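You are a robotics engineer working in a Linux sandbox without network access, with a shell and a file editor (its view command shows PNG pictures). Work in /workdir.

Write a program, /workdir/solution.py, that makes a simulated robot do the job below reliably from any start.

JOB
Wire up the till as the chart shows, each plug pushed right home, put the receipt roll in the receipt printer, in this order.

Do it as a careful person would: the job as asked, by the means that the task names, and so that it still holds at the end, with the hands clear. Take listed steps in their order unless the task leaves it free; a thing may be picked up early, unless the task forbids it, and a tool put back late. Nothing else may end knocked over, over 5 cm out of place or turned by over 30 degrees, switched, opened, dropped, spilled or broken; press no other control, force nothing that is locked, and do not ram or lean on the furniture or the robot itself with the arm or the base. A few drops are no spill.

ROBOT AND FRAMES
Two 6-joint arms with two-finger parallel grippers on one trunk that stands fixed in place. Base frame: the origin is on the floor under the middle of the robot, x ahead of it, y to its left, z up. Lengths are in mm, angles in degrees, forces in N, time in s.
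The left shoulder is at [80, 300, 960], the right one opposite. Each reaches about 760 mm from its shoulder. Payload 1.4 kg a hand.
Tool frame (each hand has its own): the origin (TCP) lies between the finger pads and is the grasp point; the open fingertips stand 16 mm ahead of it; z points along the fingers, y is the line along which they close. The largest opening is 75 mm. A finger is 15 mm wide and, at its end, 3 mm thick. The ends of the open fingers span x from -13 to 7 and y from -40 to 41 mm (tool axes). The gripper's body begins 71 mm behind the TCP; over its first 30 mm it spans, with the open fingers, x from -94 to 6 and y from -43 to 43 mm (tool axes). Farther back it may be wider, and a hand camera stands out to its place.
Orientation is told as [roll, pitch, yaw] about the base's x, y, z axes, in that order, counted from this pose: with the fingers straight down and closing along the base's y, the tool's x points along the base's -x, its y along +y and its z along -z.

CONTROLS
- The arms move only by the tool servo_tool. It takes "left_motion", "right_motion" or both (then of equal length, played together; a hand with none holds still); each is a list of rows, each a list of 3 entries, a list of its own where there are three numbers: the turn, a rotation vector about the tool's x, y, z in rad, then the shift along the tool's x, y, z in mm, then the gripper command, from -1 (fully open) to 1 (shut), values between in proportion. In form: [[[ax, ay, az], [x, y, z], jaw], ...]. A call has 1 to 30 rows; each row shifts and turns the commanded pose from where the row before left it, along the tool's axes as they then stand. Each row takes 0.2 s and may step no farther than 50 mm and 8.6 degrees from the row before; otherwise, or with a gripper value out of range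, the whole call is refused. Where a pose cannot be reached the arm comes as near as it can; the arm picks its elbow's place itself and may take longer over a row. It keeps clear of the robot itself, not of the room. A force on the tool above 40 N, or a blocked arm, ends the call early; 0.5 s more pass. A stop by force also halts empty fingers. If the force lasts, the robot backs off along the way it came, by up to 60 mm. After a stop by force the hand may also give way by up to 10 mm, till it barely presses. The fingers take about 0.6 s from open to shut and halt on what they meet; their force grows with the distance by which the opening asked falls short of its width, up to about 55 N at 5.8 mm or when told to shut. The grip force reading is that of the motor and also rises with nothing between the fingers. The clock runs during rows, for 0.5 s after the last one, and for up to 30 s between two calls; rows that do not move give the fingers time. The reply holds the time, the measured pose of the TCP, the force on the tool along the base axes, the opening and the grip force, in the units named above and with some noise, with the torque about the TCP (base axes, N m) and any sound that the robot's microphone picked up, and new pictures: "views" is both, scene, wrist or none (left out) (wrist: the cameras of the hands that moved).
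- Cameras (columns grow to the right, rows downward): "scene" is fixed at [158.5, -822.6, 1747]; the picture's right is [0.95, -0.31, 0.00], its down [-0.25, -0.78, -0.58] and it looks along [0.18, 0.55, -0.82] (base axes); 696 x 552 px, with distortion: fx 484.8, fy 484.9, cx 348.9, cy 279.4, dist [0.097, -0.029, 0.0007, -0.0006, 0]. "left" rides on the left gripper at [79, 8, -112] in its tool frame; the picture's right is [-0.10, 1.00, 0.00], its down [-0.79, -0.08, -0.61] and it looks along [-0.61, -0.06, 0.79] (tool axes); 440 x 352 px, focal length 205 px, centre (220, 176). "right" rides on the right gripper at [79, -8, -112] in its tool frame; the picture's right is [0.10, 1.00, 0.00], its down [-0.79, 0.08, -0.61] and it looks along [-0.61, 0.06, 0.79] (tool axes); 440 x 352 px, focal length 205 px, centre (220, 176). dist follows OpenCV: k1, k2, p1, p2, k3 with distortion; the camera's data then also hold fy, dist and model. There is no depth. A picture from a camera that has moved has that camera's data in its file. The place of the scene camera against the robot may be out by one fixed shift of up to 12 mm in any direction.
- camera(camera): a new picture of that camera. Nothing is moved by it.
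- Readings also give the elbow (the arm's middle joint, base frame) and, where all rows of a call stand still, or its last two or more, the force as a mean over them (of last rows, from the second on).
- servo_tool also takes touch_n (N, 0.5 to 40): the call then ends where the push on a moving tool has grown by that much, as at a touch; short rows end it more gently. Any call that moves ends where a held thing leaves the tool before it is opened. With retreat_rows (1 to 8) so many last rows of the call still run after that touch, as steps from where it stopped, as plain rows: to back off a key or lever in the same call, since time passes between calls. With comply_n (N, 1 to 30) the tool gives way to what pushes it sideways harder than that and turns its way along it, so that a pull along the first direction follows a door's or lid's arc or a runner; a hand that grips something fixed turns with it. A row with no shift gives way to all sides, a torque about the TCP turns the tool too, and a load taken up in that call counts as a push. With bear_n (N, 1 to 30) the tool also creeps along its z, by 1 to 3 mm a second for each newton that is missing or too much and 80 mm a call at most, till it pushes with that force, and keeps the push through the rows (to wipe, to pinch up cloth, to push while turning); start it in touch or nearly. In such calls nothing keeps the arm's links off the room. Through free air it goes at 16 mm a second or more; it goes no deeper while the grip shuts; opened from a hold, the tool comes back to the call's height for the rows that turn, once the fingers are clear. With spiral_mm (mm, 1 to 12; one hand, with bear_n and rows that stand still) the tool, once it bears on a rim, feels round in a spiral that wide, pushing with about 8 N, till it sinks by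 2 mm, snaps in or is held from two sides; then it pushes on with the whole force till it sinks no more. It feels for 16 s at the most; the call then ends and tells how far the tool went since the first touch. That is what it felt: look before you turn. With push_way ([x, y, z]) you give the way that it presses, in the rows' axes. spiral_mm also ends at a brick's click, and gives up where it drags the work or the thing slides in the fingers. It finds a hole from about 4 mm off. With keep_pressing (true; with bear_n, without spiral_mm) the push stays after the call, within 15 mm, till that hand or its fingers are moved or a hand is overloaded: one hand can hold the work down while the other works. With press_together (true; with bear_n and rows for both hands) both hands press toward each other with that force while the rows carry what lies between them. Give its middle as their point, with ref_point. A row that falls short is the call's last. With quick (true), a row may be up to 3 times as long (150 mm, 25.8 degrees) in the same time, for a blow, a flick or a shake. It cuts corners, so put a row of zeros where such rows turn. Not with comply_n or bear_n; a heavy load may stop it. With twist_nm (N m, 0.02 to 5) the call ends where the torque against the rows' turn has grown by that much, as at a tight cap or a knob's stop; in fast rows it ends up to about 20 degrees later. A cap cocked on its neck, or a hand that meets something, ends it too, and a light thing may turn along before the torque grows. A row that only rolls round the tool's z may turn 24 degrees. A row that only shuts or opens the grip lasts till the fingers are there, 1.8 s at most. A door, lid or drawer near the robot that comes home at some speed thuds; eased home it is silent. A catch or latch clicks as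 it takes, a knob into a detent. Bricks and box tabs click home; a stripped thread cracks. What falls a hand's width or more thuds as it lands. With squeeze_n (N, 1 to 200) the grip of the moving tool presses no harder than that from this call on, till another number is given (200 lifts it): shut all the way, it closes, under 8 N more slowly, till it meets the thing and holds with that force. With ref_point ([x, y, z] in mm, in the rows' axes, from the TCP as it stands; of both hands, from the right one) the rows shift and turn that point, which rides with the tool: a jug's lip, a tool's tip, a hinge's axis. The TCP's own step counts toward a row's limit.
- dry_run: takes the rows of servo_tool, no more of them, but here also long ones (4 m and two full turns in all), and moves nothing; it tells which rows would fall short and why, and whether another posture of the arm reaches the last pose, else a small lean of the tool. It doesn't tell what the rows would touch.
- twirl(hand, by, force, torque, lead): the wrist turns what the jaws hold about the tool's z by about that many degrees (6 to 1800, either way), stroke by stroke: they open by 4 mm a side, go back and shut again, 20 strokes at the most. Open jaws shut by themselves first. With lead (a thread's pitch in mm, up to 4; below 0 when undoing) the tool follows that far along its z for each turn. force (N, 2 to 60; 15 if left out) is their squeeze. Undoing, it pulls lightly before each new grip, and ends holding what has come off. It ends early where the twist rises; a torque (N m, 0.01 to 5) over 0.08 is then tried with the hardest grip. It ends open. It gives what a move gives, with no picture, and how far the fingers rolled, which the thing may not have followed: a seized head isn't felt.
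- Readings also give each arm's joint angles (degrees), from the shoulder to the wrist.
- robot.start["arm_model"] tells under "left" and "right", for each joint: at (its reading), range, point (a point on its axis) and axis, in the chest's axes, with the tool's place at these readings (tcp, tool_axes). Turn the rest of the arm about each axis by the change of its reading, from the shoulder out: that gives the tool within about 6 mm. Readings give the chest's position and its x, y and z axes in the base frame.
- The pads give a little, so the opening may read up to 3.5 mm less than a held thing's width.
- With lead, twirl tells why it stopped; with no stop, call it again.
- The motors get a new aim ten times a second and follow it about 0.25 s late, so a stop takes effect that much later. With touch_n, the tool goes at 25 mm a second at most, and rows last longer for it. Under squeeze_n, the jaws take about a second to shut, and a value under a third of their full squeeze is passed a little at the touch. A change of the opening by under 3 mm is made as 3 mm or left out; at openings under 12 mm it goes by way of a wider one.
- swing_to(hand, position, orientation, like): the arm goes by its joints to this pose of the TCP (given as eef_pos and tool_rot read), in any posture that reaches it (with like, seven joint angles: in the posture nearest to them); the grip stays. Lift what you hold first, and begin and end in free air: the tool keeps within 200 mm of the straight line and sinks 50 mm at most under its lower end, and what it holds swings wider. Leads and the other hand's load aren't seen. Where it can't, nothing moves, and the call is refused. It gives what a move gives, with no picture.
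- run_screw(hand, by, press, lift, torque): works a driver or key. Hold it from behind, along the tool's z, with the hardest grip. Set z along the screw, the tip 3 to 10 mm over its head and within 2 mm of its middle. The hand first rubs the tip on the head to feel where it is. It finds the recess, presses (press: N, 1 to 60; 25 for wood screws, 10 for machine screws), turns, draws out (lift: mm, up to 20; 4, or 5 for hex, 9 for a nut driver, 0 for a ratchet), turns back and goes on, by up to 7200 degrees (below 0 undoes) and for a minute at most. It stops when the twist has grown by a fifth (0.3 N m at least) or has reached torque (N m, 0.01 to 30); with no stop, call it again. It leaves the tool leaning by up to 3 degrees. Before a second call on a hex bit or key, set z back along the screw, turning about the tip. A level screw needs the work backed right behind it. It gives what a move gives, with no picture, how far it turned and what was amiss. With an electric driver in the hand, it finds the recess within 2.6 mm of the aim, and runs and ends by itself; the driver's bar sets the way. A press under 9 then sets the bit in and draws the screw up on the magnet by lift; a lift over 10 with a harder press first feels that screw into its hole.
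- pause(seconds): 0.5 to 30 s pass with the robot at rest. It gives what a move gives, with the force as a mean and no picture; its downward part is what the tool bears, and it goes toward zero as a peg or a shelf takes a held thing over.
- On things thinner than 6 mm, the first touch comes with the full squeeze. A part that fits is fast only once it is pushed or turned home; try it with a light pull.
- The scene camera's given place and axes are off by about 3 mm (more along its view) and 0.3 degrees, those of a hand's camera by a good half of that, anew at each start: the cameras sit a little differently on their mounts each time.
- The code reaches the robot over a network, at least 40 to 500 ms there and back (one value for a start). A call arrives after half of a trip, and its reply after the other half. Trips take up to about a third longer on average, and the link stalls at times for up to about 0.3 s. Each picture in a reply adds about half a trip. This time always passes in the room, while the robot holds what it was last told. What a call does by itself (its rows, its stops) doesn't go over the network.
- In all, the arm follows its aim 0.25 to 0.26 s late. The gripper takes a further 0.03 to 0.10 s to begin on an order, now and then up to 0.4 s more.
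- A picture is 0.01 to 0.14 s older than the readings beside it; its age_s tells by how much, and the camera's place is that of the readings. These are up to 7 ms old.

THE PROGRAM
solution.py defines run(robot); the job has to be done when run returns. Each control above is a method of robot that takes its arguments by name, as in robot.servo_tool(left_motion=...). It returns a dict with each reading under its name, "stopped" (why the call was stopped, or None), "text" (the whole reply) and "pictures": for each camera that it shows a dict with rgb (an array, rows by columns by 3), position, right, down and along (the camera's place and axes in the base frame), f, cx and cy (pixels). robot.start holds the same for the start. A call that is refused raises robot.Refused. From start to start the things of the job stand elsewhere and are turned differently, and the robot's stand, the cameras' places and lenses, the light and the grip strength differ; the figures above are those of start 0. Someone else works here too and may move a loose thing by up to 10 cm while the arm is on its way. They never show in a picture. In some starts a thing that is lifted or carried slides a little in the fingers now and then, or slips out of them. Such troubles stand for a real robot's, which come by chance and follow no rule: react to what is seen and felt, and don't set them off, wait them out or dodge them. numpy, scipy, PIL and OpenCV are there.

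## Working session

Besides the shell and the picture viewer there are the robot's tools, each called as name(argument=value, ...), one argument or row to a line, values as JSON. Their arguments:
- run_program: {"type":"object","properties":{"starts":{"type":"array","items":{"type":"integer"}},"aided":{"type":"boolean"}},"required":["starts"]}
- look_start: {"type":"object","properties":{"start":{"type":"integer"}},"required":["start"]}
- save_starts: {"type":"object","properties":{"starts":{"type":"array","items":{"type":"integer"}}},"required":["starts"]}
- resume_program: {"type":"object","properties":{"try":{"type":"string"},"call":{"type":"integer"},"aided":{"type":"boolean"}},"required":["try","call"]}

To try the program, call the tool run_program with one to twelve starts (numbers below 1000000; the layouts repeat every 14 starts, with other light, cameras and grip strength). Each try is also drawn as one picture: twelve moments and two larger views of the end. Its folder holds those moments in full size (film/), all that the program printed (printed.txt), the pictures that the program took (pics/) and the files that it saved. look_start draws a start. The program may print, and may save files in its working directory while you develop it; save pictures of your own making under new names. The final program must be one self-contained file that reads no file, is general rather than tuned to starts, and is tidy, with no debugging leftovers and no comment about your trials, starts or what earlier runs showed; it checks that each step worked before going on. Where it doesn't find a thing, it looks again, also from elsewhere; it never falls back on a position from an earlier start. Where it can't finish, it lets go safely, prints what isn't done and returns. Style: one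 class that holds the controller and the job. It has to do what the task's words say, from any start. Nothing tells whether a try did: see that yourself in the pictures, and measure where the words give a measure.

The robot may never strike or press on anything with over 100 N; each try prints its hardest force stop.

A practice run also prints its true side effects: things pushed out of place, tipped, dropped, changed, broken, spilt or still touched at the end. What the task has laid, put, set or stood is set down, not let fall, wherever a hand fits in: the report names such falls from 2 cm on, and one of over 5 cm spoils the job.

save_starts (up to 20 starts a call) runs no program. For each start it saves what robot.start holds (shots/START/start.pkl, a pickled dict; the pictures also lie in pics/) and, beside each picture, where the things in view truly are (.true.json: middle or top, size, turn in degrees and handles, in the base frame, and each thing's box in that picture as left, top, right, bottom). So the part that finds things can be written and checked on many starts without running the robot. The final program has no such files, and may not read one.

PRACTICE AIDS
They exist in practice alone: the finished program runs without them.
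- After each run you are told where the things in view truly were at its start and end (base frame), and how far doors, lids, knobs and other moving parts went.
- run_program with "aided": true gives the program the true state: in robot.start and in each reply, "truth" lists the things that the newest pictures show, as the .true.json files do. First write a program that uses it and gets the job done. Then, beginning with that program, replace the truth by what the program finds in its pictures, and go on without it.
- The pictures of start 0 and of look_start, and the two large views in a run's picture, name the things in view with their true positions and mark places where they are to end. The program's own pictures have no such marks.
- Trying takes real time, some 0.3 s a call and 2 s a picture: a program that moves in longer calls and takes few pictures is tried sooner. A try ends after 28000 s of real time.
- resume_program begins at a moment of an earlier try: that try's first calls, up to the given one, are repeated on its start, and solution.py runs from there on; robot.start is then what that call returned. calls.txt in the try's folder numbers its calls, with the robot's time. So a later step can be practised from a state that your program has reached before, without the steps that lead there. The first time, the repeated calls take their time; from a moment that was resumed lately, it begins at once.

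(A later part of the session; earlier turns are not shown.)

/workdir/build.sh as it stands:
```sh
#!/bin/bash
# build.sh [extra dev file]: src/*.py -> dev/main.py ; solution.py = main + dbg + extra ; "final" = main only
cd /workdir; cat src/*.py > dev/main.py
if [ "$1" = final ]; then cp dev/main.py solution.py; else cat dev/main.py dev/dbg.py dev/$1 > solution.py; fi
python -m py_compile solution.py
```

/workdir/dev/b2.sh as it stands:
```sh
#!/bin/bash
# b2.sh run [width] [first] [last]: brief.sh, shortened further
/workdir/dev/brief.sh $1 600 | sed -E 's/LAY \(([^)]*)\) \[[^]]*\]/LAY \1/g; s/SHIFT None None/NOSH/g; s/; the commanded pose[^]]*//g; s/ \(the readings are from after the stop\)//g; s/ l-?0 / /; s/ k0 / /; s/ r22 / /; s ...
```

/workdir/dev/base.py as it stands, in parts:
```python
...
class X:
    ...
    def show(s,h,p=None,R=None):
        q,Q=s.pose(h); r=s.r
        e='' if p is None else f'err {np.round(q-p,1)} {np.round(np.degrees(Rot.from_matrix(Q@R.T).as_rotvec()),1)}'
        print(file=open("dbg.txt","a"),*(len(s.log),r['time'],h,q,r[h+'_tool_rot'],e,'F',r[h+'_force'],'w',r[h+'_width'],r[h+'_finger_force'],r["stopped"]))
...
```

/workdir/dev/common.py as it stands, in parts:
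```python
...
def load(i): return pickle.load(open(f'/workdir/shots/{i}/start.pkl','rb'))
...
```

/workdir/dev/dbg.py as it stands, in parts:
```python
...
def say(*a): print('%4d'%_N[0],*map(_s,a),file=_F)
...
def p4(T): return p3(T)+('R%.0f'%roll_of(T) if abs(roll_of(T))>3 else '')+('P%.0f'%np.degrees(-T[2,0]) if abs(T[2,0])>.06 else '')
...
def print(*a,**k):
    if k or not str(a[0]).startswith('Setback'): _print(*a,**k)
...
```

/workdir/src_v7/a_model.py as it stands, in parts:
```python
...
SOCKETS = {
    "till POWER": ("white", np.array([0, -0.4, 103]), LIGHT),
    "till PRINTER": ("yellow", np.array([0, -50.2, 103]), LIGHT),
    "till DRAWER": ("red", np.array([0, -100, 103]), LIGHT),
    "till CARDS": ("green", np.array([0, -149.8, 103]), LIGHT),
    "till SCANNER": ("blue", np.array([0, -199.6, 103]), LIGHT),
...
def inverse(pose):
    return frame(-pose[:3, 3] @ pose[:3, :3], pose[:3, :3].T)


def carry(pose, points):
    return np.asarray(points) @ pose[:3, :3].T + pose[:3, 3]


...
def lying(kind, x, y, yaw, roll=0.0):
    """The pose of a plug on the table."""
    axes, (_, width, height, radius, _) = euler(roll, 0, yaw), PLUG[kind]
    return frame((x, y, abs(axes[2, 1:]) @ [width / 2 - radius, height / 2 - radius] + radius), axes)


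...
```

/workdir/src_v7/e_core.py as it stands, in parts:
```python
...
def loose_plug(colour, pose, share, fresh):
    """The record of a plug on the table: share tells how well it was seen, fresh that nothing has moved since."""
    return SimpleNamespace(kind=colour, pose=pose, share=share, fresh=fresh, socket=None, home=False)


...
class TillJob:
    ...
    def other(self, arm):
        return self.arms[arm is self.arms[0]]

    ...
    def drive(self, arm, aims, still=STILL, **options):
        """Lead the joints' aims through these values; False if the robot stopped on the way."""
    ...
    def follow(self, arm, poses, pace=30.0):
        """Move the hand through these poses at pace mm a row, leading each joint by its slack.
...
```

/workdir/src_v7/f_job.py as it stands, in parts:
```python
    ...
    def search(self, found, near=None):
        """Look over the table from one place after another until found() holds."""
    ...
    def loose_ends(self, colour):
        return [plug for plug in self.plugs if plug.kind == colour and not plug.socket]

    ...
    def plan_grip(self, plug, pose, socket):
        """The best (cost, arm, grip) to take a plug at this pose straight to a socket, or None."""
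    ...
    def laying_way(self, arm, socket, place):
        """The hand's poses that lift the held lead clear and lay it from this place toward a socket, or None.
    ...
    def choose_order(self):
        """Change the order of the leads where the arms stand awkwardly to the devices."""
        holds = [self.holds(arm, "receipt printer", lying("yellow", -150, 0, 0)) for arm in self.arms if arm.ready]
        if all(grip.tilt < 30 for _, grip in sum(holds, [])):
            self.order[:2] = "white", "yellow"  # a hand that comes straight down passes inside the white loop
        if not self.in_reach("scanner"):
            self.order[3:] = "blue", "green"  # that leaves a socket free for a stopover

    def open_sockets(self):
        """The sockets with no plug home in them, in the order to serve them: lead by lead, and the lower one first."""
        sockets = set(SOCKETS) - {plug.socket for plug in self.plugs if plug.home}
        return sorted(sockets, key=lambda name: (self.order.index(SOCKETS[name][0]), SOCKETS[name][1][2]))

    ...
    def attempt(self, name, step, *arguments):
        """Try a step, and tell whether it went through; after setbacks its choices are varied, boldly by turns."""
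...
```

```bash
cd /workdir; cat dev/lays9.py | head -50; python dev/lays9.py 30 green,blue | head -70
```

```text
import glob,re,sys
Y={'till POWER':0,'till PRINTER':-50,'till DRAWER':-100,'till CARDS':-150,'till SCANNER':-200,'power supply':235,'receipt printer':130,'cash drawer':-160,'card reader':-305,'scanner':-415}
for f in sorted(glob.glob('/workdir/runs/0[2-9][0-9]_start*/dbg.txt')):
    run=f.split('/')[3]; st=int(re.search(r'start(\d+)',f)[1])
    if int(run[:3])<int(sys.argv[1]): continue
    L=open(f).read().split('\n'); kind=None; out=[]
    for i,l in enumerate(L):
        m=re.search(r'WORK .* : (.) (\w+) ',l)
        if m: kind,arm=m[2],m[1]
        m=re.search(r'LAY \((\S+) (\S+) \S+ / (\S+)\) \[(.*)\]',l)
        if m:
            home=None; res=None
            for n,k in enumerate(L[i+1:]):
                if 'HOME' in k and not home: home=k.split('HOME ')[1]; continue
                if 'WORK' in k and not home: break
                if home and 'WORK' in k and kind in k:
                    r=re.search(r'\((\S+) (\S+) \S+ / (\S+)\)(\S*)',k); res='%s,%s,%s%s'%r.groups()
                    nx=[a for a in L[i+n+2:i+n+12] if 'SETBACK' in a or 'picked' in a][:1]
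                    res+=' '+(' '.join(nx[0].split('[')[0].split()[-2:]) if nx and 'SETBACK' in nx[0] else 'ok'); break
            if home and res:
                x,y=float(m[1]),float(m[2]); slack=round((325+.55*x-abs(y-Y[home]))/10)*10
                if (home.startswith('till') or slack>20) and kind in sys.argv[2]: print(run[:3],st%14,kind,home[-7:],'x',int(x),'slack',slack,'L' if y>Y[home] else '',int(y),'>',res)
032 9 green l CARDS x -135 slack 0  -401 > -129,-390,-57 ok
032 9 blue SCANNER x -135 slack 50  -400 > -16,-200,0 ok
032 9 blue SCANNER x -135 slack 0  -450 > -16,-200,0 ok
032 9 blue SCANNER x -135 slack 0  -450 > -16,-200,0 ok
032 9 green l CARDS x -110 slack 0  -414 > -122,-412,-68 seemed to
032 9 green l CARDS x -135 slack 0  -401 > -132,-400,-79 lies tipped
032 9 green l CARDS x -110 slack 0  -414 > -122,-412,-69 seemed to
032 9 green l CARDS x -135 slack 0  -401 > -133,-396,-77 green plug
032 9 blue SCANNER x -166 slack 100  -333 > -16,-200,0 ok
032 9 green l CARDS x -110 slack 0  -414 > -123,-417,-71 lies tipped
033 9 green l CARDS x -185 slack 0  -373 > -186,-365,-90 ok
033 9 blue SCANNER x -185 slack 0  -423 > -16,-200,0 ok
033 9 blue SCANNER x -185 slack 0  -423 > -16,-200,0 ok
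033 9 green l CARDS x -185 slack 0  -373 > -205,-333,-80R86 free way
033 9 green l CARDS x -185 slack 0  -373 > -187,-373,-90 ok
033 9 blue SCANNER x -185 slack 0  -423 > -16,-200,0 blue plug
033 9 blue SCANNER x -185 slack 0  -423 > -16,-200,0 ok
033 9 blue SCANNER x -185 slack 0  -423 > -16,-200,0 blue plug
033 9 blue SCANNER x -185 slack 0  -423 > -16,-200,0 ok
033 9 blue SCANNER x -185 slack 0  -423 > -16,-200,0 ok
033 9 green l CARDS x -166 slack 0  -384 > -182,-378,-90 ok
034 9 green l CARDS x -110 slack 0  -414 > -117,-409,-74 lies tipped
034 9 green l CARDS x -166 slack 0  -384 > -164,-389,-87 ok
034 9 blue SCANNER x -166 slack 0  -433 > -16,-200,0 blue plug
034 9 green l CARDS x -166 slack 0  -384 > -178,-360,-82 ok
034 9 blue SCANNER x -166 slack 0  -433 > -16,-200,0 ok
034 9 blue SCANNER x -135 slack 0  -450 > -16,-200,0 ok
034 9 blue SCANNER x -135 slack 0  -450 > -16,-200,0 ok
034 9 green l CARDS x -110 slack 0  -414 > -119,-408,-65 seemed to
034 9 green l CARDS x -110 slack 0  -414 > -103,-401,-77 ok
034 9 blue SCANNER x -166 slack 0  -433 > -16,-200,0 ok
034 9 green l CARDS x -166 slack 0  -384 > -191,-347,-79R85 it was
034 9 green l CARDS x -166 slack 0  -384 > -158,-378,-79 ok
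035 9 blue SCANNER x -135 slack 50  -400 > -132,-401,-57 lies tipped
035 9 blue SCANNER x -166 slack 0  -433 > -175,-432,-89 ok
035 9 green l CARDS x -185 slack 0  -373 > -197,-329,-79R-86 ok
035 9 blue SCANNER x -185 slack 0 L 24 > -196,33,98 ok
035 9 blue SCANNER x -185 slack 50  -373 > -163,-419,-98 ok
035 9 green l CARDS x -135 slack 0  -401 > -133,-382,-72 ok
035 9 blue SCANNER x -150 slack 0  -442 > -134,-410,111R-87 blue plug
035 9 blue SCANNER x -166 slack 0  -433 > -150,-432,-84 lies tipped
035 9 green l CARDS x -110 slack 0  -414 > -16,-150,0 ok
035 9 green l CARDS x -185 slack 0  -373 > -179,-374,-86 ok
035 9 blue SCANNER x -166 slack 0  -433 > -158,-420,-86 ok
042 9 blue SCANNER x -150 slack 0  -442 > -146,-417,-83R-88 blue plug
042 9 blue SCANNER x -162 slack 0  -436 > -157,-424,-89R-88 it was
042 9 blue SCANNER x -135 slack 50  -400 > -137,-434,-86R-89 ok
042 9 green l CARDS x -135 slack 0  -401 > -169,-401,-61 lies tipped
042 9 blue SCANNER x -162 slack 100  -336 > -197,-298,-65 ok
042 9 green l CARDS x -162 slack 0  -386 > -159,-396,-90 ok
```

```bash
cd /workdir; cat dev/b3.sh; cat dev/dbg.py | head -120
```

```text
#!/bin/bash
# b3.sh run [width] [first] [last]: b2.sh without the clean steps
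/workdir/dev/b2.sh $1 400 1 200 | grep -v -E "^ ?[0-9]+ [A-Za-z ]+: [lr] [a-z]+ \([^)]*\) +(\([^)]*\) )?w[0-9.]+ (LAY [^A-Z]*)?(<posture> )?HOME$" | sed -E 's/ : ([lr]) (yellow|white|red|green|blue)/ \1/; s/power supply/psu/; s/card reader/cr/; s/SHIFT /SH/g; s/ [5-9]\//\//g; s/the fingers //; s/\) 0( |$)/)\1/g; s/(NOSH )+/NOSH /g' | cut -c1-${2:-130} | sed -n "${3:-1},${4:-25}p"

# ======================================================== development only
import pickle as _pk, time as _time, traceback as _tb
np.set_printoptions(precision=1,suppress=True,linewidth=220)
_LOG=[]; _F=open('dbg.txt','a',buffering=1); _N=[0]
def _s(a):
    if isinstance(a,(float,np.floating)): return '%.2f'%a
    if isinstance(a,np.ndarray): return '['+' '.join('%.1f'%x for x in a.ravel())+']'
    return str(a)
def say(*a): print('%4d'%_N[0],*map(_s,a),file=_F)
class Rec:
    def __init__(s,robot): s._r=robot; s.start=robot.start; s.Refused=robot.Refused; _LOG.append(('start',{},robot.start))
    def __getattr__(s,n):
        def f(**k):
            r=getattr(s._r,n)(**k); _N[0]+=1; _LOG.append((n,k,{a:b for a,b in r.items() if a!='pictures'}))
            extra=[l for l in r['text'].split('\n') if not l.startswith(('left_','right_','chest','time','stops so far','picture','{','left joints','right joints','head'))]
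            if extra and n!='camera': say('!!',extra)
            return r
        return f
def pose6(T): return np.r_[T[:3,3],Rotation.from_matrix(T[:3,:3]).as_euler('xyz',degrees=True)].round(1)
def hand6(T): return pose6(T@frame(axes=FINGERS_DOWN))
def p3(T): return '(%.0f %.0f %.0f / %.0f)'%(*T[:3,3],heading(T))
def dump(): _pk.dump(_LOG,open('log.pkl','wb'))
def wrap(name,before=None,after=None):
    old=getattr(TillJob,name)
    def f(self,*a,**k):
        x=before(self,*a,**k) if before else None; r=old(self,*a,**k)
        if after: after(self,r,x,*a,**k)
        return r
    setattr(TillJob,name,f)
def _after_look(self,v,before,arm,*a,**k):
    h=arm.held
    say('  look',arm.name[0],'marks',v.marks,hand6(v.hand),'corr',difference(v.hand,before)[:3],*(('held',_best[0],pose6(frame(axes=hand_axes(0,47))@self.in_hand(arm))) if h else ()))
    _LOG.append(('view',dict(arm=arm.name,n=_N[0],pose=v.pose,hand=v.hand,mount=v.mount,marks=v.marks,joints=arm.joints,width=arm.width,travel=arm.travel,till=self.till,nominal=arm.mount,table=v.table,
        fix=(self.fixes[-1].pose,self.fixes[-1].noise) if v.marks else None,held=h and (h.kind,h.in_camera,h.gripped),plugs=[(p.kind,p.pose,p.socket) for p in self.plugs],roll=self.roll and self.roll.pose),self.reply))
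wrap('look',lambda s,arm,*a,**k:s.hand(arm),_after_look)
wrap('drive',lambda s,arm,*a,**k:(arm.joints,arm.aim),lambda s,r,x,arm,aims,*a,**k:_LOG.append(('drive',dict(n=_N[0],arm=arm.name,q0=x[0],a0=x[1],q=arm.joints,a=arm.aim,rows=len(aims)),None)))
def p4(T): return p3(T)+('R%.0f'%roll_of(T) if abs(roll_of(T))>3 else '')+('P%.0f'%np.degrees(-T[2,0]) if abs(T[2,0])>.06 else '')
def g4(g): return '(t%g l%.0f k%g r%g s%g u%g)'%tuple(g)
wrap('note_table',None,lambda s,*a:say('  table',*['%s%s%.1f%s'%(p.kind[0],p4(p.pose),p.share,'' if p.fresh else '?') for p in s.plugs if not p.socket],'roll',s.roll and p3(s.roll.pose)))
_cur=[None]
wrap('attempt',lambda s,name,*a:_cur.__setitem__(0,name))
wrap('plan_shift',None,lambda s,r,*a:say('SHIFT',r and p3(r[2]),r and r[3]))
wrap('laying_way',None,lambda s,r,x,arm,so,place:r and say('LAY',p3(place),pose6(r[2]@s.in_hand(arm)).round().astype(int).tolist()[2:]))
def _state(s): _pk.dump({k:v for k,v in vars(s).items() if k not in('robot','reply')},open('state_%d.pkl'%_N[0],'wb'))
wrap('recover',lambda s,why:(_state(s),say('SETBACK',_cur[0],':',why,[a.width for a in s.arms])))
wrap('pick',lambda s,arm,plug,grip,**k:say('WORK',_cur[0],':',arm.name[0],plug.kind,p4(plug.pose),g4(grip)),lambda s,r,x,arm,thing,grip,**k:say('  picked w',arm.width,'prior',pose6(frame(axes=hand_axes(0,47))@s.in_hand(arm))))
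_sock=[None]
def _nose(s,arm): return s.nose(arm)-SOCKETS[_sock[0]][1]
wrap('push_home',lambda s,arm,socket,*a:(_sock.__setitem__(0,socket),say('  aligned',_nose(s,arm))),lambda s,r,x,arm,socket,*a:say('HOME' if r and [p for p in s.plugs if p.socket==socket and p.home] else 'STUCK MISSED' if r else 'MISSED',socket))
wrap('press',None,lambda s,r,x,arm,goal,force:say('  press',int(force[0]),_nose(s,arm)) if arm.held and _sock[0] else 0)
_fo=fit_outline; _best=[0]
def best_fit(fits):
    r=max(fits,key=lambda f:f.share); _best[0]=r.share; return r
wrap('inspect',None,lambda s,r,x,plug,view:say('  out',plug.socket,r,_best[0]))
def run(robot):
    j=TillJob(Rec(robot)); t=_time.time()
    try: (experiment if 'experiment' in globals() else TillJob.run)(j)
    except BaseException: say(_tb.format_exc()); raise
    finally: say('END',j.reply['time'],'real %.0f'%(_time.time()-t),'cpu %.0f'%_time.process_time(),{k:int(v) for k,v in j.setbacks.items() if v>=1}); dump()
wrap('check_bay',None,lambda s,r,x:say('BAY ok',_best[0]))
wrap('take_roll',lambda s:say('WORK roll',p3(s.roll.pose)),lambda s,r,x:say('  picked w',r.width))
_print=print
def print(*a,**k):
    if k or not str(a[0]).startswith('Setback'): _print(*a,**k)
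wrap('rake',lambda s,plug:say('RAKE',p4(plug.pose)))
wrap('reseat',lambda s,plug:say('!! reseat'))
```

```bash
cd /workdir; for s in 233 247; do echo == $s; dev/b3.sh 042_start$s 150 1 60; grep END runs/042_start$s/dbg.txt; done
```

```text
== 233
 48 POWER l (-132 -18/-68) (t43 k-12 s-3) < 40 N> w12.2 HOME
 157 DRAWER l (-111 -422/-72)  w15.1 HOME SH(-195 -402/-99)
 183 scanner l (-178 -522/-99) (t50 r14 s-45) w0.4
 198 scanner l (-215 -388/-141)  w15.8 LAY -150 -442/-70 HOME SH(-195 -387/-113) -35.00
 226 scanner r (-146 -417/-83)R-88 (t0 l34 k-20 s0) SB missed SH(-177 -388/-113) -35.00
 242 scanner r (-127 -418/-83)R-88 (t0 l34 k-20 s0) w9.9 SH(-195 -394/-122) -35.00
 261 scanner r (-173 -394/-92)R-88 (t0 l26 s0) w10.1
 278 scanner l (-191 -397/-99)  SB lies tipped SH(-195 -400/-133) 145.00
 281 scanner r (-194 -400/-103)R87 (t0 l-18 k180 s0) w10.1
 296 scanner l (-16 -200 103/0)  w16.2 <pop'> LAY -162 -436/-70 HOME SH(-182 -394/-119) -35.00
 330 scanner r (-157 -424/-89)R-88 (t0 l-26 k180 r12 s0) SB is not where it was
 336 scanner l (-157 -427/-90)  SB lies tipped SH(-195 -392/-121) -35.00
 338 scanner r (-158 -422/-91)R-89 (t0 l26 k-20 s0) w10.9
 355 scanner l (-148 -426/-91)  SB lies tipped
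 357 scanner l (-16 -200 103/0) (t35 s-7) w16.2 <pop'> LAY -135 -400/-70 M HOME SH(-195 -404/-116) -35.00
 399 scanner r (-137 -434/-86)R-89 (t0 l-34 k160 r12 s0) w10.3
 415 scanner l (-187 -408/-100) (t48.5 s-3) SB lies tipped SH(-195 -409/-132) 145.00
 418 scanner r (-190 -409/-102)R90 (t0 l18 s0) w10.1
 435 scanner l (-186 -415/-100)  SB lies tipped
 440 cr l (-91 -357/-91)  w15.8 LAY -135 -401/-70 SB sits askew in the fingers
 465 cr l (-66 -269/-11)  w16.0 LAY -135 -401/-70 HOME SH(-119 -371/-91)
 494 cr l (-169 -401/-61) (t35 r12 s0 u6.05) SB lies tipped
 496 cr l (-166 -401/-62)P13 (t43 r12 s1) SB missed
 553 END 1841.10 real 1234 cpu 196 {'scanner': 15, 'blue': 2, 'cr': 4}
 553 END 1841.10 real 1234 cpu 196 {'scanner': 15, 'blue': 2, 'card reader': 4}
== 247
 47 POWER l (-124 -17/-65) (t43 k-12 s1) w11.8 <blocked (outside)> <blocked (outside)> 74 STUCK M !! reseat out 2.54 0.95 out 3.69 0.83 out 2.84 0.67
 177 DRAWER l (-54 -344/-31)  SB otherface NOSH
 189 DRAWER l (-16 -160 40/0) (t48.5 s-10) w15.2 <pop'> LAY -110 -374/-70 HOME
 220 DRAWER l (-114 -434/-78) (t48.5 s-3) w15.2 HOME SH(-195 -404/-100)
 244 scanner l (-178 -524/-100) (t50 r14 s-45) w0.0 SH(-111 -271/44)
 269 scanner l (-111 -181/74) (t0 k-20 s0) w16.3 SH(-83 -259/59)
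 285 scanner l (-108 -259/59) (t0 k180 s0) w15.9 SH(-70 -254/60)
 300 scanner l (-81 -254/60) (t0 k180 s0) w15.9
 314 scanner l (-72 -249/60) (t20 k-12 r12 s-13) w15.9 LAY -162 -336/-70 M HOME
 385 scanner l (-16 -305 40/0) (t55 l-30 s-3) w18.9 <pop'> HOME
 490 roll (-45 325 31/-0) w57.0 509 BAY ok 0.89
 510 END 1492.40 real 1053 cpu 184 {'DRAWER': 2, 'red': 1, 'scanner': 3}
 510 END 1492.40 real 1053 cpu 184 {'till DRAWER': 2, 'red': 1, 'scanner': 3}
```

```bash
cd /workdir; ls runs/042_start233 runs/042_start233/film; ls runs/042_start233/pics | wc -l; cat dev/show.py
```

```text
runs/042_start233:
calls.txt
dbg.txt
film
film.png
log.pkl
pics
printed.txt
solution.py
state_236.pkl
state_281.pkl
state_336.pkl
state_338.pkl
state_357.pkl
state_418.pkl
state_438.pkl
state_456.pkl
state_496.pkl
state_507.pkl

runs/042_start233/film:
00_0s.png
01_50s.png
02_111s.png
03_161s.png
04_261s.png
05_411s.png
06_652s.png
07_855s.png
08_1060s.png
09_1245s.png
10_1541s.png
11_1841s.png
260
import sys; sys.path.insert(0,'/workdir/dev')
from common import *
run=sys.argv[1]; ns=[int(a) for a in sys.argv[2].split(',')]
z=float(sys.argv[3]) if len(sys.argv)>3 else 1
box=tuple(int(a) for a in sys.argv[4].split(',')) if len(sys.argv)>4 else (0,0,440,352)
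V=views(run); ks=sorted(V)
ims=[]
for n in ns:
    k=min(ks,key=lambda a:abs(a-n)); ims.append(crop(V[k][1]['rgb'],box,z,1.2,k))
save('show',grid(ims,max(1,int(1400//ims[0].shape[1]))if len(ims)>1 else 1))
```

```bash
cd /workdir; ls runs | awk -F_start '{ if ($2 % 14 == 9) printf "%s ", $0 }'; echo; python dev/lays9.py 20 green,blue | grep -v -E "^0(3[2-9]|4)" | head -50
```

```text
002_start9 025_start9 026_start23 026_start9 028_start23 028_start37 028_start9 029_start23 029_start37 029_start51 029_start9 030_start9 031_start23 031_start37 031_start51 031_start65 031_start79 031_start9 032_start23 032_start37 032_start79 032_start9 033_start37 033_start51 033_start79 033_start9 034_start23 034_start37 034_start51 034_start9 035_start23 035_start37 035_start51 035_start9 042_start233 042_start247 
026 9 green l CARDS x -135 slack 150 L -54 > -117,-409,-65 seemed to
026 9 green l CARDS x -166 slack 150 L -71 > -117,-409,-65 seemed to
026 9 green l CARDS x -150 slack 150 L -62 > -117,-409,-65 seemed to
026 9 green l CARDS x -110 slack 150 L -40 > -117,-409,-65 seemed to
026 9 green l CARDS x -135 slack 200 L -104 > -117,-409,-65 seemed to
026 9 green l CARDS x -150 slack 200 L -112 > -117,-409,-65 seemed to
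026 9 green l CARDS x -110 slack 200 L -90 > -117,-409,-65 seemed to
026 9 green l CARDS x -166 slack 200 L -121 > -117,-409,-65 seemed to
026 9 green l CARDS x -150 slack 230  -162 > -117,-409,-65 seemed to
026 9 green l CARDS x -166 slack 210  -171 > -117,-409,-65 seemed to
026 9 green l CARDS x -135 slack 250  -154 > -117,-409,-65 seemed to
026 9 green l CARDS x -110 slack 250 L -140 > -117,-409,-65 seemed to
026 9 green l CARDS x -110 slack 0  -414 > -117,-409,-65 seemed to
026 9 green l CARDS x -166 slack 0  -384 > -152,-380,-79 ok
026 9 green  reader x -166 slack 100  -439 > -16,-305,0 ok
026 9 green  reader x -166 slack 100  -439 > -177,-432,-67 seemed to
026 9 green  reader x -135 slack 50 L -104 > -164,-488,-47 it was
026 9 green  reader x -150 slack 50 L -112 > -164,-488,-47 it was
026 9 green  reader x -166 slack 50 L -121 > -164,-488,-47 it was
026 9 green  reader x -110 slack 50 L -90 > -164,-488,-47 it was
026 9 green  reader x -150 slack 100 L -162 > -164,-488,-47 it was
026 9 green  reader x -166 slack 100 L -171 > -164,-488,-47 it was
026 9 green  reader x -135 slack 100 L -154 > -164,-488,-47 it was
026 9 green  reader x -110 slack 100 L -140 > -164,-488,-47 it was
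026 9 green  reader x -166 slack 100  -439 > -176,-435,-66 seemed to
026 9 green  reader x -166 slack 50 L -121 > -181,-476,-62 lies tipped
026 9 green  reader x -150 slack 50 L -112 > -181,-476,-62 lies tipped
026 9 green  reader x -135 slack 50 L -104 > -181,-476,-62 lies tipped
026 9 green  reader x -150 slack 100 L -162 > -181,-476,-62 lies tipped
026 9 green  reader x -166 slack 100 L -171 > -181,-476,-62 lies tipped
026 9 green  reader x -135 slack 100 L -154 > -181,-476,-62 lies tipped
026 9 green  reader x -110 slack 50 L -90 > -181,-476,-62 lies tipped
026 9 green  reader x -110 slack 100 L -140 > -181,-476,-62 lies tipped
026 9 green  reader x -150 slack 100  -448 > -143,-448,-52 seemed to
026 9 green  reader x -166 slack 100  -439 > -223,-434,-79 seemed to
028 9 blue SCANNER x -110 slack 50  -414 > -16,-200,0 ok
028 9 blue SCANNER x -110 slack 50  -414 > -16,-200,0 blue plug
028 9 blue SCANNER x -110 slack 50  -414 > -16,-200,0 ok
029 9 green l CARDS x -110 slack 0  -414 > -98,-390,-69 ok
029 9 blue SCANNER x -135 slack 0  -450 > -16,-200,0 ok
029 9 blue SCANNER x -135 slack 0  -450 > -16,-200,0 ok
029 9 blue SCANNER x -135 slack 0  -450 > -16,-200,0 ok
029 9 green l CARDS x -166 slack 0  -384 > -184,-340,-72 lies tipped
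029 9 green l CARDS x -166 slack 0  -384 > -166,-379,-85 ok
029 9 blue SCANNER x -166 slack 0  -433 > -16,-200,0 blue plug
029 9 green  reader x -166 slack 100  -439 > -177,-448,-54 lies tipped
029 9 green  reader x -166 slack 100  -439 > -16,-305,0 ok
029 9 green  reader x -166 slack 100  -439 > -164,-453,-72 lies tipped
029 9 green  reader x -166 slack 100  -439 > -16,-305,0 ok
029 9 green  reader x -166 slack 100  -439 > -16,-305,0 ok
```

```bash
cd /workdir; cat > dev/tips.py <<'E'
import glob,re,sys
for f in sorted(glob.glob('/workdir/runs/0[2-9][0-9]_start*/dbg.txt')):
    run=f.split('/')[3]; st=int(re.search(r'start(\d+)',f)[1])
    if int(run[:3])<int(sys.argv[1]) or (st%14==9)!=(sys.argv[2]=='9'): continue
    L=open(f).read().split('\n'); home={}; out=[]; last=None; sh=None
    for l in L:
        m=re.search(r'SHIFT \((\S+) (\S+) \S+ / (\S+)\) (\S+)',l)
        if m: sh=m.groups()
        m=re.search(r'WORK .* : (.) (\w+) \((\S+) (\S+) (\S+) / (\S+)\)(\S*)',l)
        if m:
            last=m[2]
            if last in home and last in sys.argv[3] and float(m[5])<25:
                out.append('%s %s(%s,%s/%s)%s%s'%(home[last][-4:],m[1],m[3],m[4],m[6],m[7],' >%s/%d'%(sh[2],float(sh[3])) if sh and float(sh[3]) else ''))
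            sh=None
        if 'picked' in l and out and last in home: out[-1]+='+'
        if ' HOME ' in l and last:
            if last in home and home[last]!=l.split('HOME ')[1]: del home[last]; out.append('DONE')
            else: home[last]=l.split('HOME ')[1]; out.append('|')
    s=' '.join(out); s=re.sub(r'(\| )?(DONE \| )+','| ',s)
    if 'R' in re.sub('[A-Z]{4}','',s): print(run[:3],st,s[:700])
E
python dev/tips.py 31 9 green,blue | head -30
```

```text
032 23 |+ DONE |++ DONE |+ |++ DONE |+ | ARDS l(-129,-390/-57)+ ARDS l(-108,-409/-72) ARDS l(-111,-410/-73) ARDS l(-112,-408/-72)R19+ DONE |+ DONE |+ DONE |+ DONE |+
032 37 |+ DONE |+ DONE |+ | ARDS l(-122,-412/-68)+ | ARDS l(-132,-400/-79) ARDS l(-132,-403/-79)R17 ARDS l(-132,-401/-84)+ DONE |
032 79 |+ DONE |+ DONE |+ |+ | ARDS l(-122,-412/-69)+ | ARDS l(-133,-396/-77) ARDS l(-134,-397/-82) ARDS l(-134,-398/-82)R17 ARDS l(-134,-400/-82) ARDS l(-135,-398/-82) |+ DONE+ |
032 9 |+ DONE |+ DONE |+ | ARDS l(-123,-417/-71) ARDS l(-125,-415/-72)R-16+ ARDS l(-126,-402/-82)+ DONE |
033 51 |++ DONE |+ DONE |+ | ARDS r(-205,-333/-80)R86 >-110/145 ARDS r(-205,-333/-80)R86 >-110/145 ARDS r(-205,-333/-80)R86 >-110/145 ARDS r(-205,-333/-80)R86 >-110/145+ | ARDS l(-187,-373/-90)+ DONE |+ DONE |+ DONE |+ DONE |+ DONE |+ DONE
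034 23 |+++ DONE |+ DONE |++ | ARDS l(-117,-409/-74) ARDS l(-119,-405/-73)R-17+ | ARDS l(-164,-389/-87)+ DONE |+ DONE
034 9 | |+ DONE |+++ | ARDS r(-191,-347/-79)R85 >-109/145 ARDS l(-164,-360/-72) ARDS r(-191,-348/-78)R83 >-108/145 ARDS l(-163,-360/-72)+ | ARDS l(-158,-378/-79)+ DONE |
035 23 |+ DONE |+ DONE |++ | NNER l(-132,-401/-57)+ | NNER l(-175,-432/-89)+ DONE |+ | | ARDS l(-197,-329/-79)R-86 >-109/-35+
035 37 |+ DONE |+ DONE |++ | NNER l(-196,33/98)+ NNER l(-215,-165/135)+ NNER l(-204,-253/-177)+ | nner l(-44,-418/-96)R-32+ nner l(-57,-358/27)++ DONE |+ | ARDS l(-133,-382/-72)+ DONE
035 51 |+ DONE |+ DONE |+ | NNER r(-134,-410/111)R-87 >-129/-35 NNER l(-121,-422/-87)+ | NNER l(-150,-432/-84) NNER r(-153,-427/-90)R87 >-120/145 NNER r(-143,-423/-80)R88 >-110/145+ |+ | ARDS l(-179,-374/-86)+ DONE
042 233 |+ DONE |+ DONE |+ | NNER r(-146,-417/-83)R-88 >-113/-35 NNER r(-127,-418/-83)R-88 >-113/-35+ NNER r(-173,-394/-92)R-88 >-122/-35+ NNER l(-191,-397/-99) NNER r(-194,-400/-103)R87 >-133/145++ | NNER r(-157,-424/-89)R-88 >-119/-35 NNER l(-157,-427/-90) NNER r(-158,-422/-91)R-89 >-121/-35+ NNER l(-148,-426/-91)+ | NNER r(-137,-434/-86)R-89 >-116/-35+ NNER l(-187,-408/-100) NNER r(-190,-409/-102)R90 >-132/145+ NNER l(-186,-415/-100) | ARDS l(-169,-401/-61) ARDS l(-166,-401/-62)P13 ARDS l(-167,-379/-92)+ DONE
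```

```bash
cd /workdir; ls dev; cat dev/none.py; cat dev/x_cap.py; python - <<'E'
import json,glob
f=sorted(glob.glob('/workdir/shots/9/**/*.true.json',recursive=True))
print(f[:3]); d=json.load(open(f[-1])); print(type(d)); print(json.dumps(d)[:1200])
E
```

```text
D.pkl
avg.py
b2.sh
b3.sh
ba.pkl
ba0.py
ba1.py
base.py
bay.py
bias.py
body.py
body2.py
body3.py
boxes.py
brief.sh
calls.py
common.py
dbg.py
dims.py
direct.py
ed.py
elb.py
est9.py
exp.py
fake.py
ff.py
fp1.py
fr.py
g9.py
gaps.py
gm.py
h1.py
h2.py
held.py
heldfit.py
hits.py
ins.sh
jump.py
kfit.py
kin.py
l9.py
lay.py
lay2.py
lays.py
lays9.py
links.py
litter.py
lo1.py
m10.py
m11.py
m9.py
m9b.py
m9c.py
main.py
meet.py
miss.py
multi.py
none.py
odd.sh
offl.py
offs.py
ori.py
p9.py
p9b.py
pecks.py
pickfit.py
plug0.py
plug1.py
q9.py
r9.py
replay.py
rollfit.py
rough.py
shares.py
show.py
side.py
sightb.py
sights.pkl
sightset.py
slab.py
slab2.py
slide.py
spot1.py
st.py
stiff.py
t1.py
t2.py
t3.py
t4.py
t5.py
t6.py
t7.py
tcpx.py
tips.py
track0.py
trunk.pkl
trunk.py
trunkfit.py
unused.py
w9.py
walk.py
x9a.py
x_blue.py
x_cap.py
x_four.py
x_rake.py
PATIENCE=9
['/workdir/shots/9/pics/000_left.true.json', '/workdir/shots/9/pics/000_right.true.json', '/workdir/shots/9/pics/000_scene.true.json']
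<class 'dict'>
{"time_s": 0.0, "things": [{"name": "white lead", "centre": [303.0, 418.0, 744.0], "corners": [[234.0, 551.0, 746.0], [380.0, 289.0, 746.0], [380.0, 289.0, 746.0], [234.0, 551.0, 746.0]], "top_z": 746.0, "box": [309, 313, 394, 422]}, {"name": "white plug", "centre": [393.0, 269.0, 746.0], "size": [13.0, 13.0, 52.0], "yaw": -146.0, "tilt": 90, "foot_top_z": [740.0, 753.0], "box": [391, 297, 403, 315]}, {"name": "white plug", "centre": [222.0, 572.0, 746.0], "size": [13.0, 13.0, 52.0], "yaw": 30.0, "tilt": 90, "foot_top_z": [740.0, 753.0], "box": [292, 421, 312, 445]}, {"name": "yellow lead", "centre": [284.0, 453.0, 743.0], "corners": [[157.0, 532.0, 747.0], [157.0, 532.0, 747.0], [412.0, 376.0, 747.0], [412.0, 376.0, 747.0]], "top_z": 747.0, "box": [336, 319, 355, 451]}, {"name": "yellow plug", "centre": [433.0, 362.0, 747.0], "size": [16.0, 14.0, 55.0], "yaw": -122.0, "tilt": 90, "foot_top_z": [740.0, 754.0], "box": [344, 299, 352, 320]}, {"name": "yellow plug", "centre": [136.0, 546.0, 747.0], "size": [16.0, 14.0, 55.0], "yaw": 55.0, "tilt": 90, "foot_top_z": [740.0, 754.0], "box": [334, 450, 346, 484]}, {"name": "red lead", "centre": [571.0, 170.0, 743.0], "corners": [[465.0, 27
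```

```bash
cd /workdir; cat dev/x_blue.py; echo ----; cat dev/x_four.py; echo ---; cat dev/ed.py
```

```text
def experiment(j):
    j.attempt("till", j.find_till)
    j.attempt("search", j.search, lambda: len(j.plugs) == len(SOCKETS))
    for so in ("scanner", "till SCANNER"):
        while so in j.open_sockets() and j.setbacks[so] < 5:
            j.setbacks[so] += 0.1
            j.attempt(so, j.work_on, so)
    j.attempt("check", j.check_plugs)
----
def experiment(j):
    global PATIENCE
    PATIENCE=8
    j.attempt("till", j.find_till)
    j.attempt("search", j.search, lambda: len(j.plugs) == len(SOCKETS))
    j.wire_up()
---
"tiny editing helpers"
import re
class E:
    def __init__(s,p): s.p='/workdir/'+p; s.s=open(s.p).read()
    def __enter__(s): return s
    def __exit__(s,t,*a):
        if t is None: open(s.p,'w').write(s.s)
    def r(s,a,b,n=1):
        assert s.s.count(a)==n,(s.s.count(a),a); s.s=s.s.replace(a,b)
    def d(s,name,text):
        "replace a def (with its decorators) by text"
        m=re.search(r'^( *)(@staticmethod\n *)?def %s\('%name,s.s,re.M); assert m,name
        ind=len(m[1]); body=s.s.index('\n',m.end())
        e=re.compile(r'\n\n+(?= {0,%d}[^ \n])|\n*\Z'%ind).search(s.s,body)
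        s.s=s.s[:m.start()]+text.strip('\n')+s.s[e.start():] if text else s.s[:m.start()]+s.s[e.end():]
```

```bash
cd /workdir; cat > dev/x_lay9.py <<'E'
PAR=[None]
def _lay_out(self, arm, socket):
    plug=arm.held
    if plug.kind!='blue': return _old_lay(self,arm,socket)
    far = loose_plug(plug.kind, None, 0.5, fresh=False)
    self.plugs = [other for other in self.plugs if other.kind != plug.kind or other is plug]
    x,slack=PAR[0]
    for s in (slack,slack+15,slack+30,slack+50):
        far.pose = lying(plug.kind, x, SOCKETS[socket][1][1] - (325 + 0.55 * x - s), -70)
        way=self.laying_way(arm, socket, far.pose)
        if way:
            say('EXP lay',x,s)
            self.plugs.append(far); arm.parked=False
            self.follow(arm, way[:3], 25); self.drive(arm, [], still=12); self.follow(arm, way[3:], 18)
            return socket
    say('EXP noway',x,slack)
    return socket
_old_lay=TillJob.lay_out; TillJob.lay_out=_lay_out
def truth_far(j):
    r=j.robot.camera(camera='scene')
    T=r['truth']; T=T['things'] if isinstance(T,dict) else T
    out=[]
    for t in T:
        if t['name']=='blue plug' and t['centre'][2]<765:
            out.append((carry(inverse(j.till),t['centre']).round().tolist(),round((t['yaw']-45+180)%360-180),t.get('foot_top_z')))
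    return out
def experiment(j):
    j.attempt("till", j.find_till)
    j.choose_order()
    j.attempt("search", j.search, lambda: len(j.plugs) == len(SOCKETS))
    pars=[(-166,0),(-166,-30),(-185,-30),(-185,0),(-150,-30),(-175,-15),(-166,-30),(-185,-30)]
    PAR[0]=pars[0]
    while not [p for p in j.plugs if p.kind=='blue' and p.home]:
        so=j.open_sockets()[0]
        if j.setbacks[so]>8: return
        j.setbacks[so]+=0.1; j.attempt(so,j.work_on,so)
    for par in pars[1:]+[None]:
        fast=[p for p in j.plugs if p.kind=='blue' and p.socket]
        if not fast: say('EXP lost'); return
        for p in j.loose_ends('blue'): j.attempt('x',j.review,p)
        say('EXP far',truth_far(j),[(p4(p.pose),bool(j.plan_grip(p,p.pose,'card reader'))) for p in j.loose_ends('blue')])
        if par:
            PAR[0]=par
            for _ in range(2):
                if j.attempt('x',j.lay_anew,fast[0]): break
                if not fast[0].socket: break
E
./build.sh x_lay9.py
```

```text
(no output)
```

run_program(
  starts=[233,247,9,23],
  aided=true,
)

```text
start 233: the program ran to its end; ended at 1509 s after 494 calls; force stops 1, the hardest at 40 N; side effects: none; picture: runs/043_start233/film.png
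truly, at the start (base frame, mm): white lead middle [303.0, 418.0, 744.0]; white plug middle [393.0, 269.0, 746.0], turned -146.0 degrees; white plug middle [222.0, 572.0, 746.0], turned 30.0 degrees; yellow lead middle [284.0, 453.0, 743.0]; yellow plug middle [433.0, 362.0, 747.0], turned -122.0 degrees; yellow plug middle [136.0, 546.0, 747.0], turned 55.0 degrees; red lead middle [571.0, 170.0, 743.0]; red plug middle [447.0, 295.0, 747.0], turned 45.0 degrees; red plug middle [694.0, 46.0, 747.0], turned -135.0 degrees; green lead middle [472.0, 138.0, 743.0]; green plug middle [339.0, 250.0, 745.0], turned 50.0 degrees; green plug middle [605.0, 27.0, 745.0], turned -130.0 degrees; blue lead middle [573.0, 72.0, 743.0]; blue plug middle [471.0, 214.0, 745.0], turned 34.0 degrees; blue plug middle [664.0, -74.0, 745.0], turned -146.0 degrees; receipt roll middle [159.0, 619.0, 769.0], turned 45.0 degrees
truly, at the end (base frame, mm): white lead middle [282.0, 446.0, 790.0]; white plug middle [243.0, 575.0, 770.0], turned -44.0 degrees; white plug middle [409.0, 409.0, 843.0], turned -46.0 degrees; yellow lead middle [317.0, 385.0, 801.0]; yellow plug middle [446.0, 375.0, 843.0], turned -45.0 degrees; yellow plug middle [318.0, 502.0, 781.0], turned -45.0 degrees; red lead middle [431.0, 258.0, 792.0]; red plug middle [481.0, 340.0, 843.0], turned -45.0 degrees; red plug middle [523.0, 297.0, 780.0], turned -45.0 degrees; green lead middle [472.0, 138.0, 743.0]; green plug middle [339.0, 249.0, 745.0], turned 51.0 degrees; green plug middle [604.0, 27.0, 745.0], turned -129.0 degrees; blue lead middle [520.0, 133.0, 784.0]; blue plug middle [590.0, -14.0, 745.0], turned -143.0 degrees; blue plug middle [550.0, 268.0, 843.0], turned -45.0 degrees; receipt roll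 middle [159.0, 619.0, 769.0], turned 45.0 degrees

start 247: the program ran to its end; ended at 1456 s after 510 calls; force stops 0; side effects: none; picture: runs/043_start247/film.png
truly, at the start (base frame, mm): white lead middle [303.0, 418.0, 744.0]; white plug middle [393.0, 269.0, 746.0], turned -146.0 degrees; white plug middle [222.0, 572.0, 746.0], turned 30.0 degrees; yellow lead middle [284.0, 453.0, 743.0]; yellow plug middle [433.0, 362.0, 747.0], turned -122.0 degrees; yellow plug middle [136.0, 546.0, 747.0], turned 55.0 degrees; red lead middle [571.0, 170.0, 743.0]; red plug middle [447.0, 295.0, 747.0], turned 45.0 degrees; red plug middle [694.0, 46.0, 747.0], turned -135.0 degrees; green lead middle [472.0, 138.0, 743.0]; green plug middle [339.0, 250.0, 745.0], turned 50.0 degrees; green plug middle [605.0, 27.0, 745.0], turned -130.0 degrees; blue lead middle [573.0, 72.0, 743.0]; blue plug middle [471.0, 214.0, 745.0], turned 34.0 degrees; blue plug middle [664.0, -74.0, 745.0], turned -146.0 degrees; receipt roll middle [159.0, 619.0, 769.0], turned 45.0 degrees
truly, at the end (base frame, mm): white lead middle [282.0, 446.0, 790.0]; white plug middle [243.0, 575.0, 770.0], turned -44.0 degrees; white plug middle [409.0, 409.0, 843.0], turned -46.0 degrees; yellow lead middle [317.0, 384.0, 800.0]; yellow plug middle [446.0, 375.0, 843.0], turned -45.0 degrees; yellow plug middle [319.0, 502.0, 780.0], turned -45.0 degrees; red lead middle [433.0, 256.0, 790.0]; red plug middle [481.0, 340.0, 843.0], turned -45.0 degrees; red plug middle [524.0, 297.0, 780.0], turned -45.0 degrees; green lead middle [435.0, 169.0, 743.0]; green plug middle [573.0, 71.0, 745.0], turned -133.0 degrees; blue lead middle [524.0, 136.0, 782.0]; blue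 plug middle [596.0, -10.0, 745.0], turned -143.0 degrees; blue plug middle [550.0, 268.0, 843.0], turned -45.0 degrees; receipt roll middle [159.0, 619.0, 769.0], turned 45.0 degrees; receipt printer top [368.0, 552.0, 780.0], turned -45.0 degrees

start 9: the program ran to its end; ended at 1327 s after 464 calls; force stops 0; side effects: none; picture: runs/043_start9/film.png
truly, at the start (base frame, mm): white lead middle [303.0, 418.0, 744.0]; white plug middle [393.0, 269.0, 746.0], turned -146.0 degrees; white plug middle [222.0, 572.0, 746.0], turned 30.0 degrees; yellow lead middle [284.0, 453.0, 743.0]; yellow plug middle [433.0, 362.0, 747.0], turned -122.0 degrees; yellow plug middle [136.0, 546.0, 747.0], turned 55.0 degrees; red lead middle [571.0, 170.0, 743.0]; red plug middle [447.0, 295.0, 747.0], turned 45.0 degrees; red plug middle [694.0, 46.0, 747.0], turned -135.0 degrees; green lead middle [472.0, 138.0, 743.0]; green plug middle [339.0, 250.0, 745.0], turned 50.0 degrees; green plug middle [605.0, 27.0, 745.0], turned -130.0 degrees; blue lead middle [573.0, 72.0, 743.0]; blue plug middle [471.0, 214.0, 745.0], turned 34.0 degrees; blue plug middle [664.0, -74.0, 745.0], turned -146.0 degrees; receipt roll middle [159.0, 619.0, 769.0], turned 45.0 degrees
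truly, at the end (base frame, mm): white lead middle [282.0, 445.0, 790.0]; white plug middle [243.0, 575.0, 770.0], turned -45.0 degrees; white plug middle [409.0, 409.0, 843.0], turned -46.0 degrees; yellow lead middle [317.0, 385.0, 801.0]; yellow plug middle [446.0, 375.0, 843.0], turned -45.0 degrees; yellow plug middle [318.0, 502.0, 780.0], turned -45.0 degrees; red lead middle [428.0, 261.0, 792.0]; red plug middle [481.0, 339.0, 842.0], turned -45.0 degrees; red plug middle [524.0, 297.0, 780.0], turned -45.0 degrees; green lead middle [462.0, 147.0, 743.0]; green plug middle [330.0, 255.0, 745.0], turned 44.0 degrees; green plug middle [596.0, 40.0, 745.0], turned -133.0 degrees; blue lead middle [526.0, 133.0, 781.0]; blue plug middle [596.0, -15.0, 745.0], turned -145.0 degrees; blue plug middle [550.0, 268.0, 843.0], turned -45.0 degrees; receipt roll middle [159.0, 619.0, 769.0], turned 45.0 degrees

start 23: the program ran to its end; ended at 1360 s after 464 calls; force stops 0; side effects: none; picture: runs/043_start23/film.png
truly, at the start (base frame, mm): white lead middle [303.0, 418.0, 744.0]; white plug middle [393.0, 269.0, 746.0], turned -146.0 degrees; white plug middle [222.0, 572.0, 746.0], turned 30.0 degrees; yellow lead middle [284.0, 453.0, 743.0]; yellow plug middle [433.0, 362.0, 747.0], turned -122.0 degrees; yellow plug middle [136.0, 546.0, 747.0], turned 55.0 degrees; red lead middle [571.0, 170.0, 743.0]; red plug middle [447.0, 295.0, 747.0], turned 45.0 degrees; red plug middle [694.0, 46.0, 747.0], turned -135.0 degrees; green lead middle [472.0, 138.0, 743.0]; green plug middle [339.0, 250.0, 745.0], turned 50.0 degrees; green plug middle [605.0, 27.0, 745.0], turned -130.0 degrees; blue lead middle [573.0, 72.0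, 743.0]; blue plug middle [471.0, 214.0, 745.0], turned 34.0 degrees; blue plug middle [664.0, -74.0, 745.0], turned -146.0 degrees; receipt roll middle [159.0, 619.0, 769.0], turned 45.0 degrees
truly, at the end (base frame, mm): white lead middle [282.0, 445.0, 790.0]; white plug middle [243.0, 575.0, 770.0], turned -44.0 degrees; white plug middle [409.0, 409.0, 843.0], turned -45.0 degrees; yellow lead middle [317.0, 384.0, 801.0]; yellow plug middle [446.0, 375.0, 843.0], turned -45.0 degrees; yellow plug middle [318.0, 502.0, 781.0], turned -45.0 degrees; red lead middle [433.0, 256.0, 790.0]; red plug middle [481.0, 340.0, 843.0], turned -45.0 degrees; red plug middle [524.0, 297.0, 780.0], turned -45.0 degrees; green lead middle [457.0, 199.0, 743.0]; green plug middle [562.0, 83.0, 745.0], turned -161.0 degrees; blue lead middle [519.0, 138.0, 782.0]; blue plug middle [585.0, -13.0, 748.0], turned -141.0 degrees; blue plug middle [550.0, 268.0, 843.0], turned -45.0 degrees; receipt roll middle [159.0, 620.0, 769.0], turned 47.0 degrees; receipt printer top [368.0, 552.0, 780.0], turned -45.0 degrees
```

```bash
cd /workdir; for s in 233 247 9 23; do echo == $s; grep -E "EXP|SETBACK x" runs/043_start$s/dbg.txt | cut -c1-170 | sed 's/EXP //' | paste -sd' ' | sed -E 's/ +[0-9]+ lay/\nlay/g; s/ +[0-9]+ far/ >/g; s/\.0//g' | head -12; done
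```

```text
== 233

lay -166 0 > [([-178, -439, 2], -176, [740, 751])] [('(-169 -417 6 / -87)', False)]
lay -166 0 > [([-174, -444, 2], -174, [740, 751])] [('(-164 -423 6 / -86)', False)]
lay -185 -15 > [([-195, -444, 2], 174, [740, 751])] [('(-186 -424 6 / -95)', True)]
lay -185 0 > [([-193, -455, 2], 171, [740, 751])] [('(-183 -436 6 / -97)', True)]
lay -150 20 > [([-173, -441, 7], -173, [740, 760])] [('(-163 -427 6 / -82)', False)]
lay -175 0 > [([-194, -438, 2], 178, [740, 751])] [('(-180 -443 7 / -92)', True)]
lay -166 0 > [([-178, -445, 2], -177, [740, 751])] [('(-168 -425 6 / -87)', False)]
lay -185 -15 > [([-197, -448, 2], 172, [740, 751])] [('(-187 -428 6 / -97)', True)]
== 247

lay -166 0 > [([-170, -428, 6], -169, [740, 757])] [('(-173 -412 7 / -87)R-88', False)]
lay -166 0 > [([-161, -445, 6], -172, [740, 757])] [('(-164 -430 7 / -90)R-88', False)]
lay -185 -15 > [([-173, -445, 3], 175, [740, 751])] [('(-175 -428 6 / -92)', True)]
lay -185 0 > [([-172, -433, 3], 177, [740, 751])] [('(-177 -415 6 / -93)', True)]
lay -150 20 > [([-151, -433, 6], -160, [740, 757])] [('(-155 -416 8 / -81)R89', False)]
lay -175 -15 > [([-164, -447, 3], 179, [740, 751])] [('(-169 -428 6 / -90)', True)]
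lay -166 0 > [([-165, -446, 6], -175, [740, 757])] [('(-169 -435 6 / -90)', True)]
lay -185 -15 > [([-175, -449, 3], 172, [740, 751])] [('(-177 -431 6 / -96)', True)]
== 9

lay -166 0 > [([-162, -463, 6], -165, [740, 757])] [('(-149 -448 7 / -79)R-89', False)]
lay -166 0 > [([-186, -461, 3], 170, [740, 751])] [('(-175 -442 6 / -97)', True)]
lay -185 -15 > [([-199, -453, 3], 168, [740, 751])] [('(-187 -435 6 / -99)', True)]
lay -185 0 > [([-195, -446, 3], 175, [740, 751])] [('(-184 -428 5 / -94)', True)]
lay -150 20 > [([-176, -443, 6], -166, [740, 757])] [('(-163 -427 8 / -84)R90', False)]
lay -175 0 > [([-187, -449, 3], 177, [740, 751])] [('(-171 -452 7 / -93)', True)]
lay -166 0 > [([-178, -453, 3], 177, [740, 751])] [('(-167 -434 6 / -90)', True)]
lay -185 -15 > [([-195, -453, 3], 170, [740, 751])] [('(-184 -434 6 / -97)', True)]
== 23

lay -166 0 > [([-174, -441, 6], -175, [740, 757])] [('(-164 -423 6 / -89)R-88', False)]
lay -166 0 > [([-174, -437, 6], -171, [740, 757])] [('(-163 -424 5 / -83)', True)]
lay -185 -15 > [([-194, -439, 6], 177, [740, 757])] [('(-185 -423 6 / -97)R-90', False)]
lay -185 0 > [([-196, -437, 6], 179, [740, 757])] [('(-188 -419 8 / -96)R-89', False)]
lay -150 20 > [([-158, -439, 6], -163, [740, 757])] [('(-149 -419 8 / -79)R86', False)]
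lay -175 0 > [([-185, -439, 6], -175, [740, 757])] [('(-176 -420 9 / -91)R-90', False)]
lay -166 0 > [([-174, -441, 6], -171, [740, 757])] [('(-164 -429 6 / -84)', True)]
lay -185 -15 > [([-199, -444, 6], 174, [740, 757])] [('(-190 -427 7 / -102)R-89', False)]
```

```bash
cd /workdir; python - <<'E'
import glob,cv2,numpy as np
ims=[]
for s in (233,23):
    f=sorted(glob.glob(f'runs/043_start{s}/pics/*scene*.png'))
    print(len(f))
    row=[]
    for k in (3,4,-1):
        im=cv2.imread(f[k]); row.append(cv2.resize(im[200:400,300:470],None,fx=2.6,fy=2.6,interpolation=cv2.INTER_CUBIC))
    ims.append(np.hstack(row))
cv2.imwrite('pics/show.png',np.vstack(ims))
E
```

```text
9
9
```

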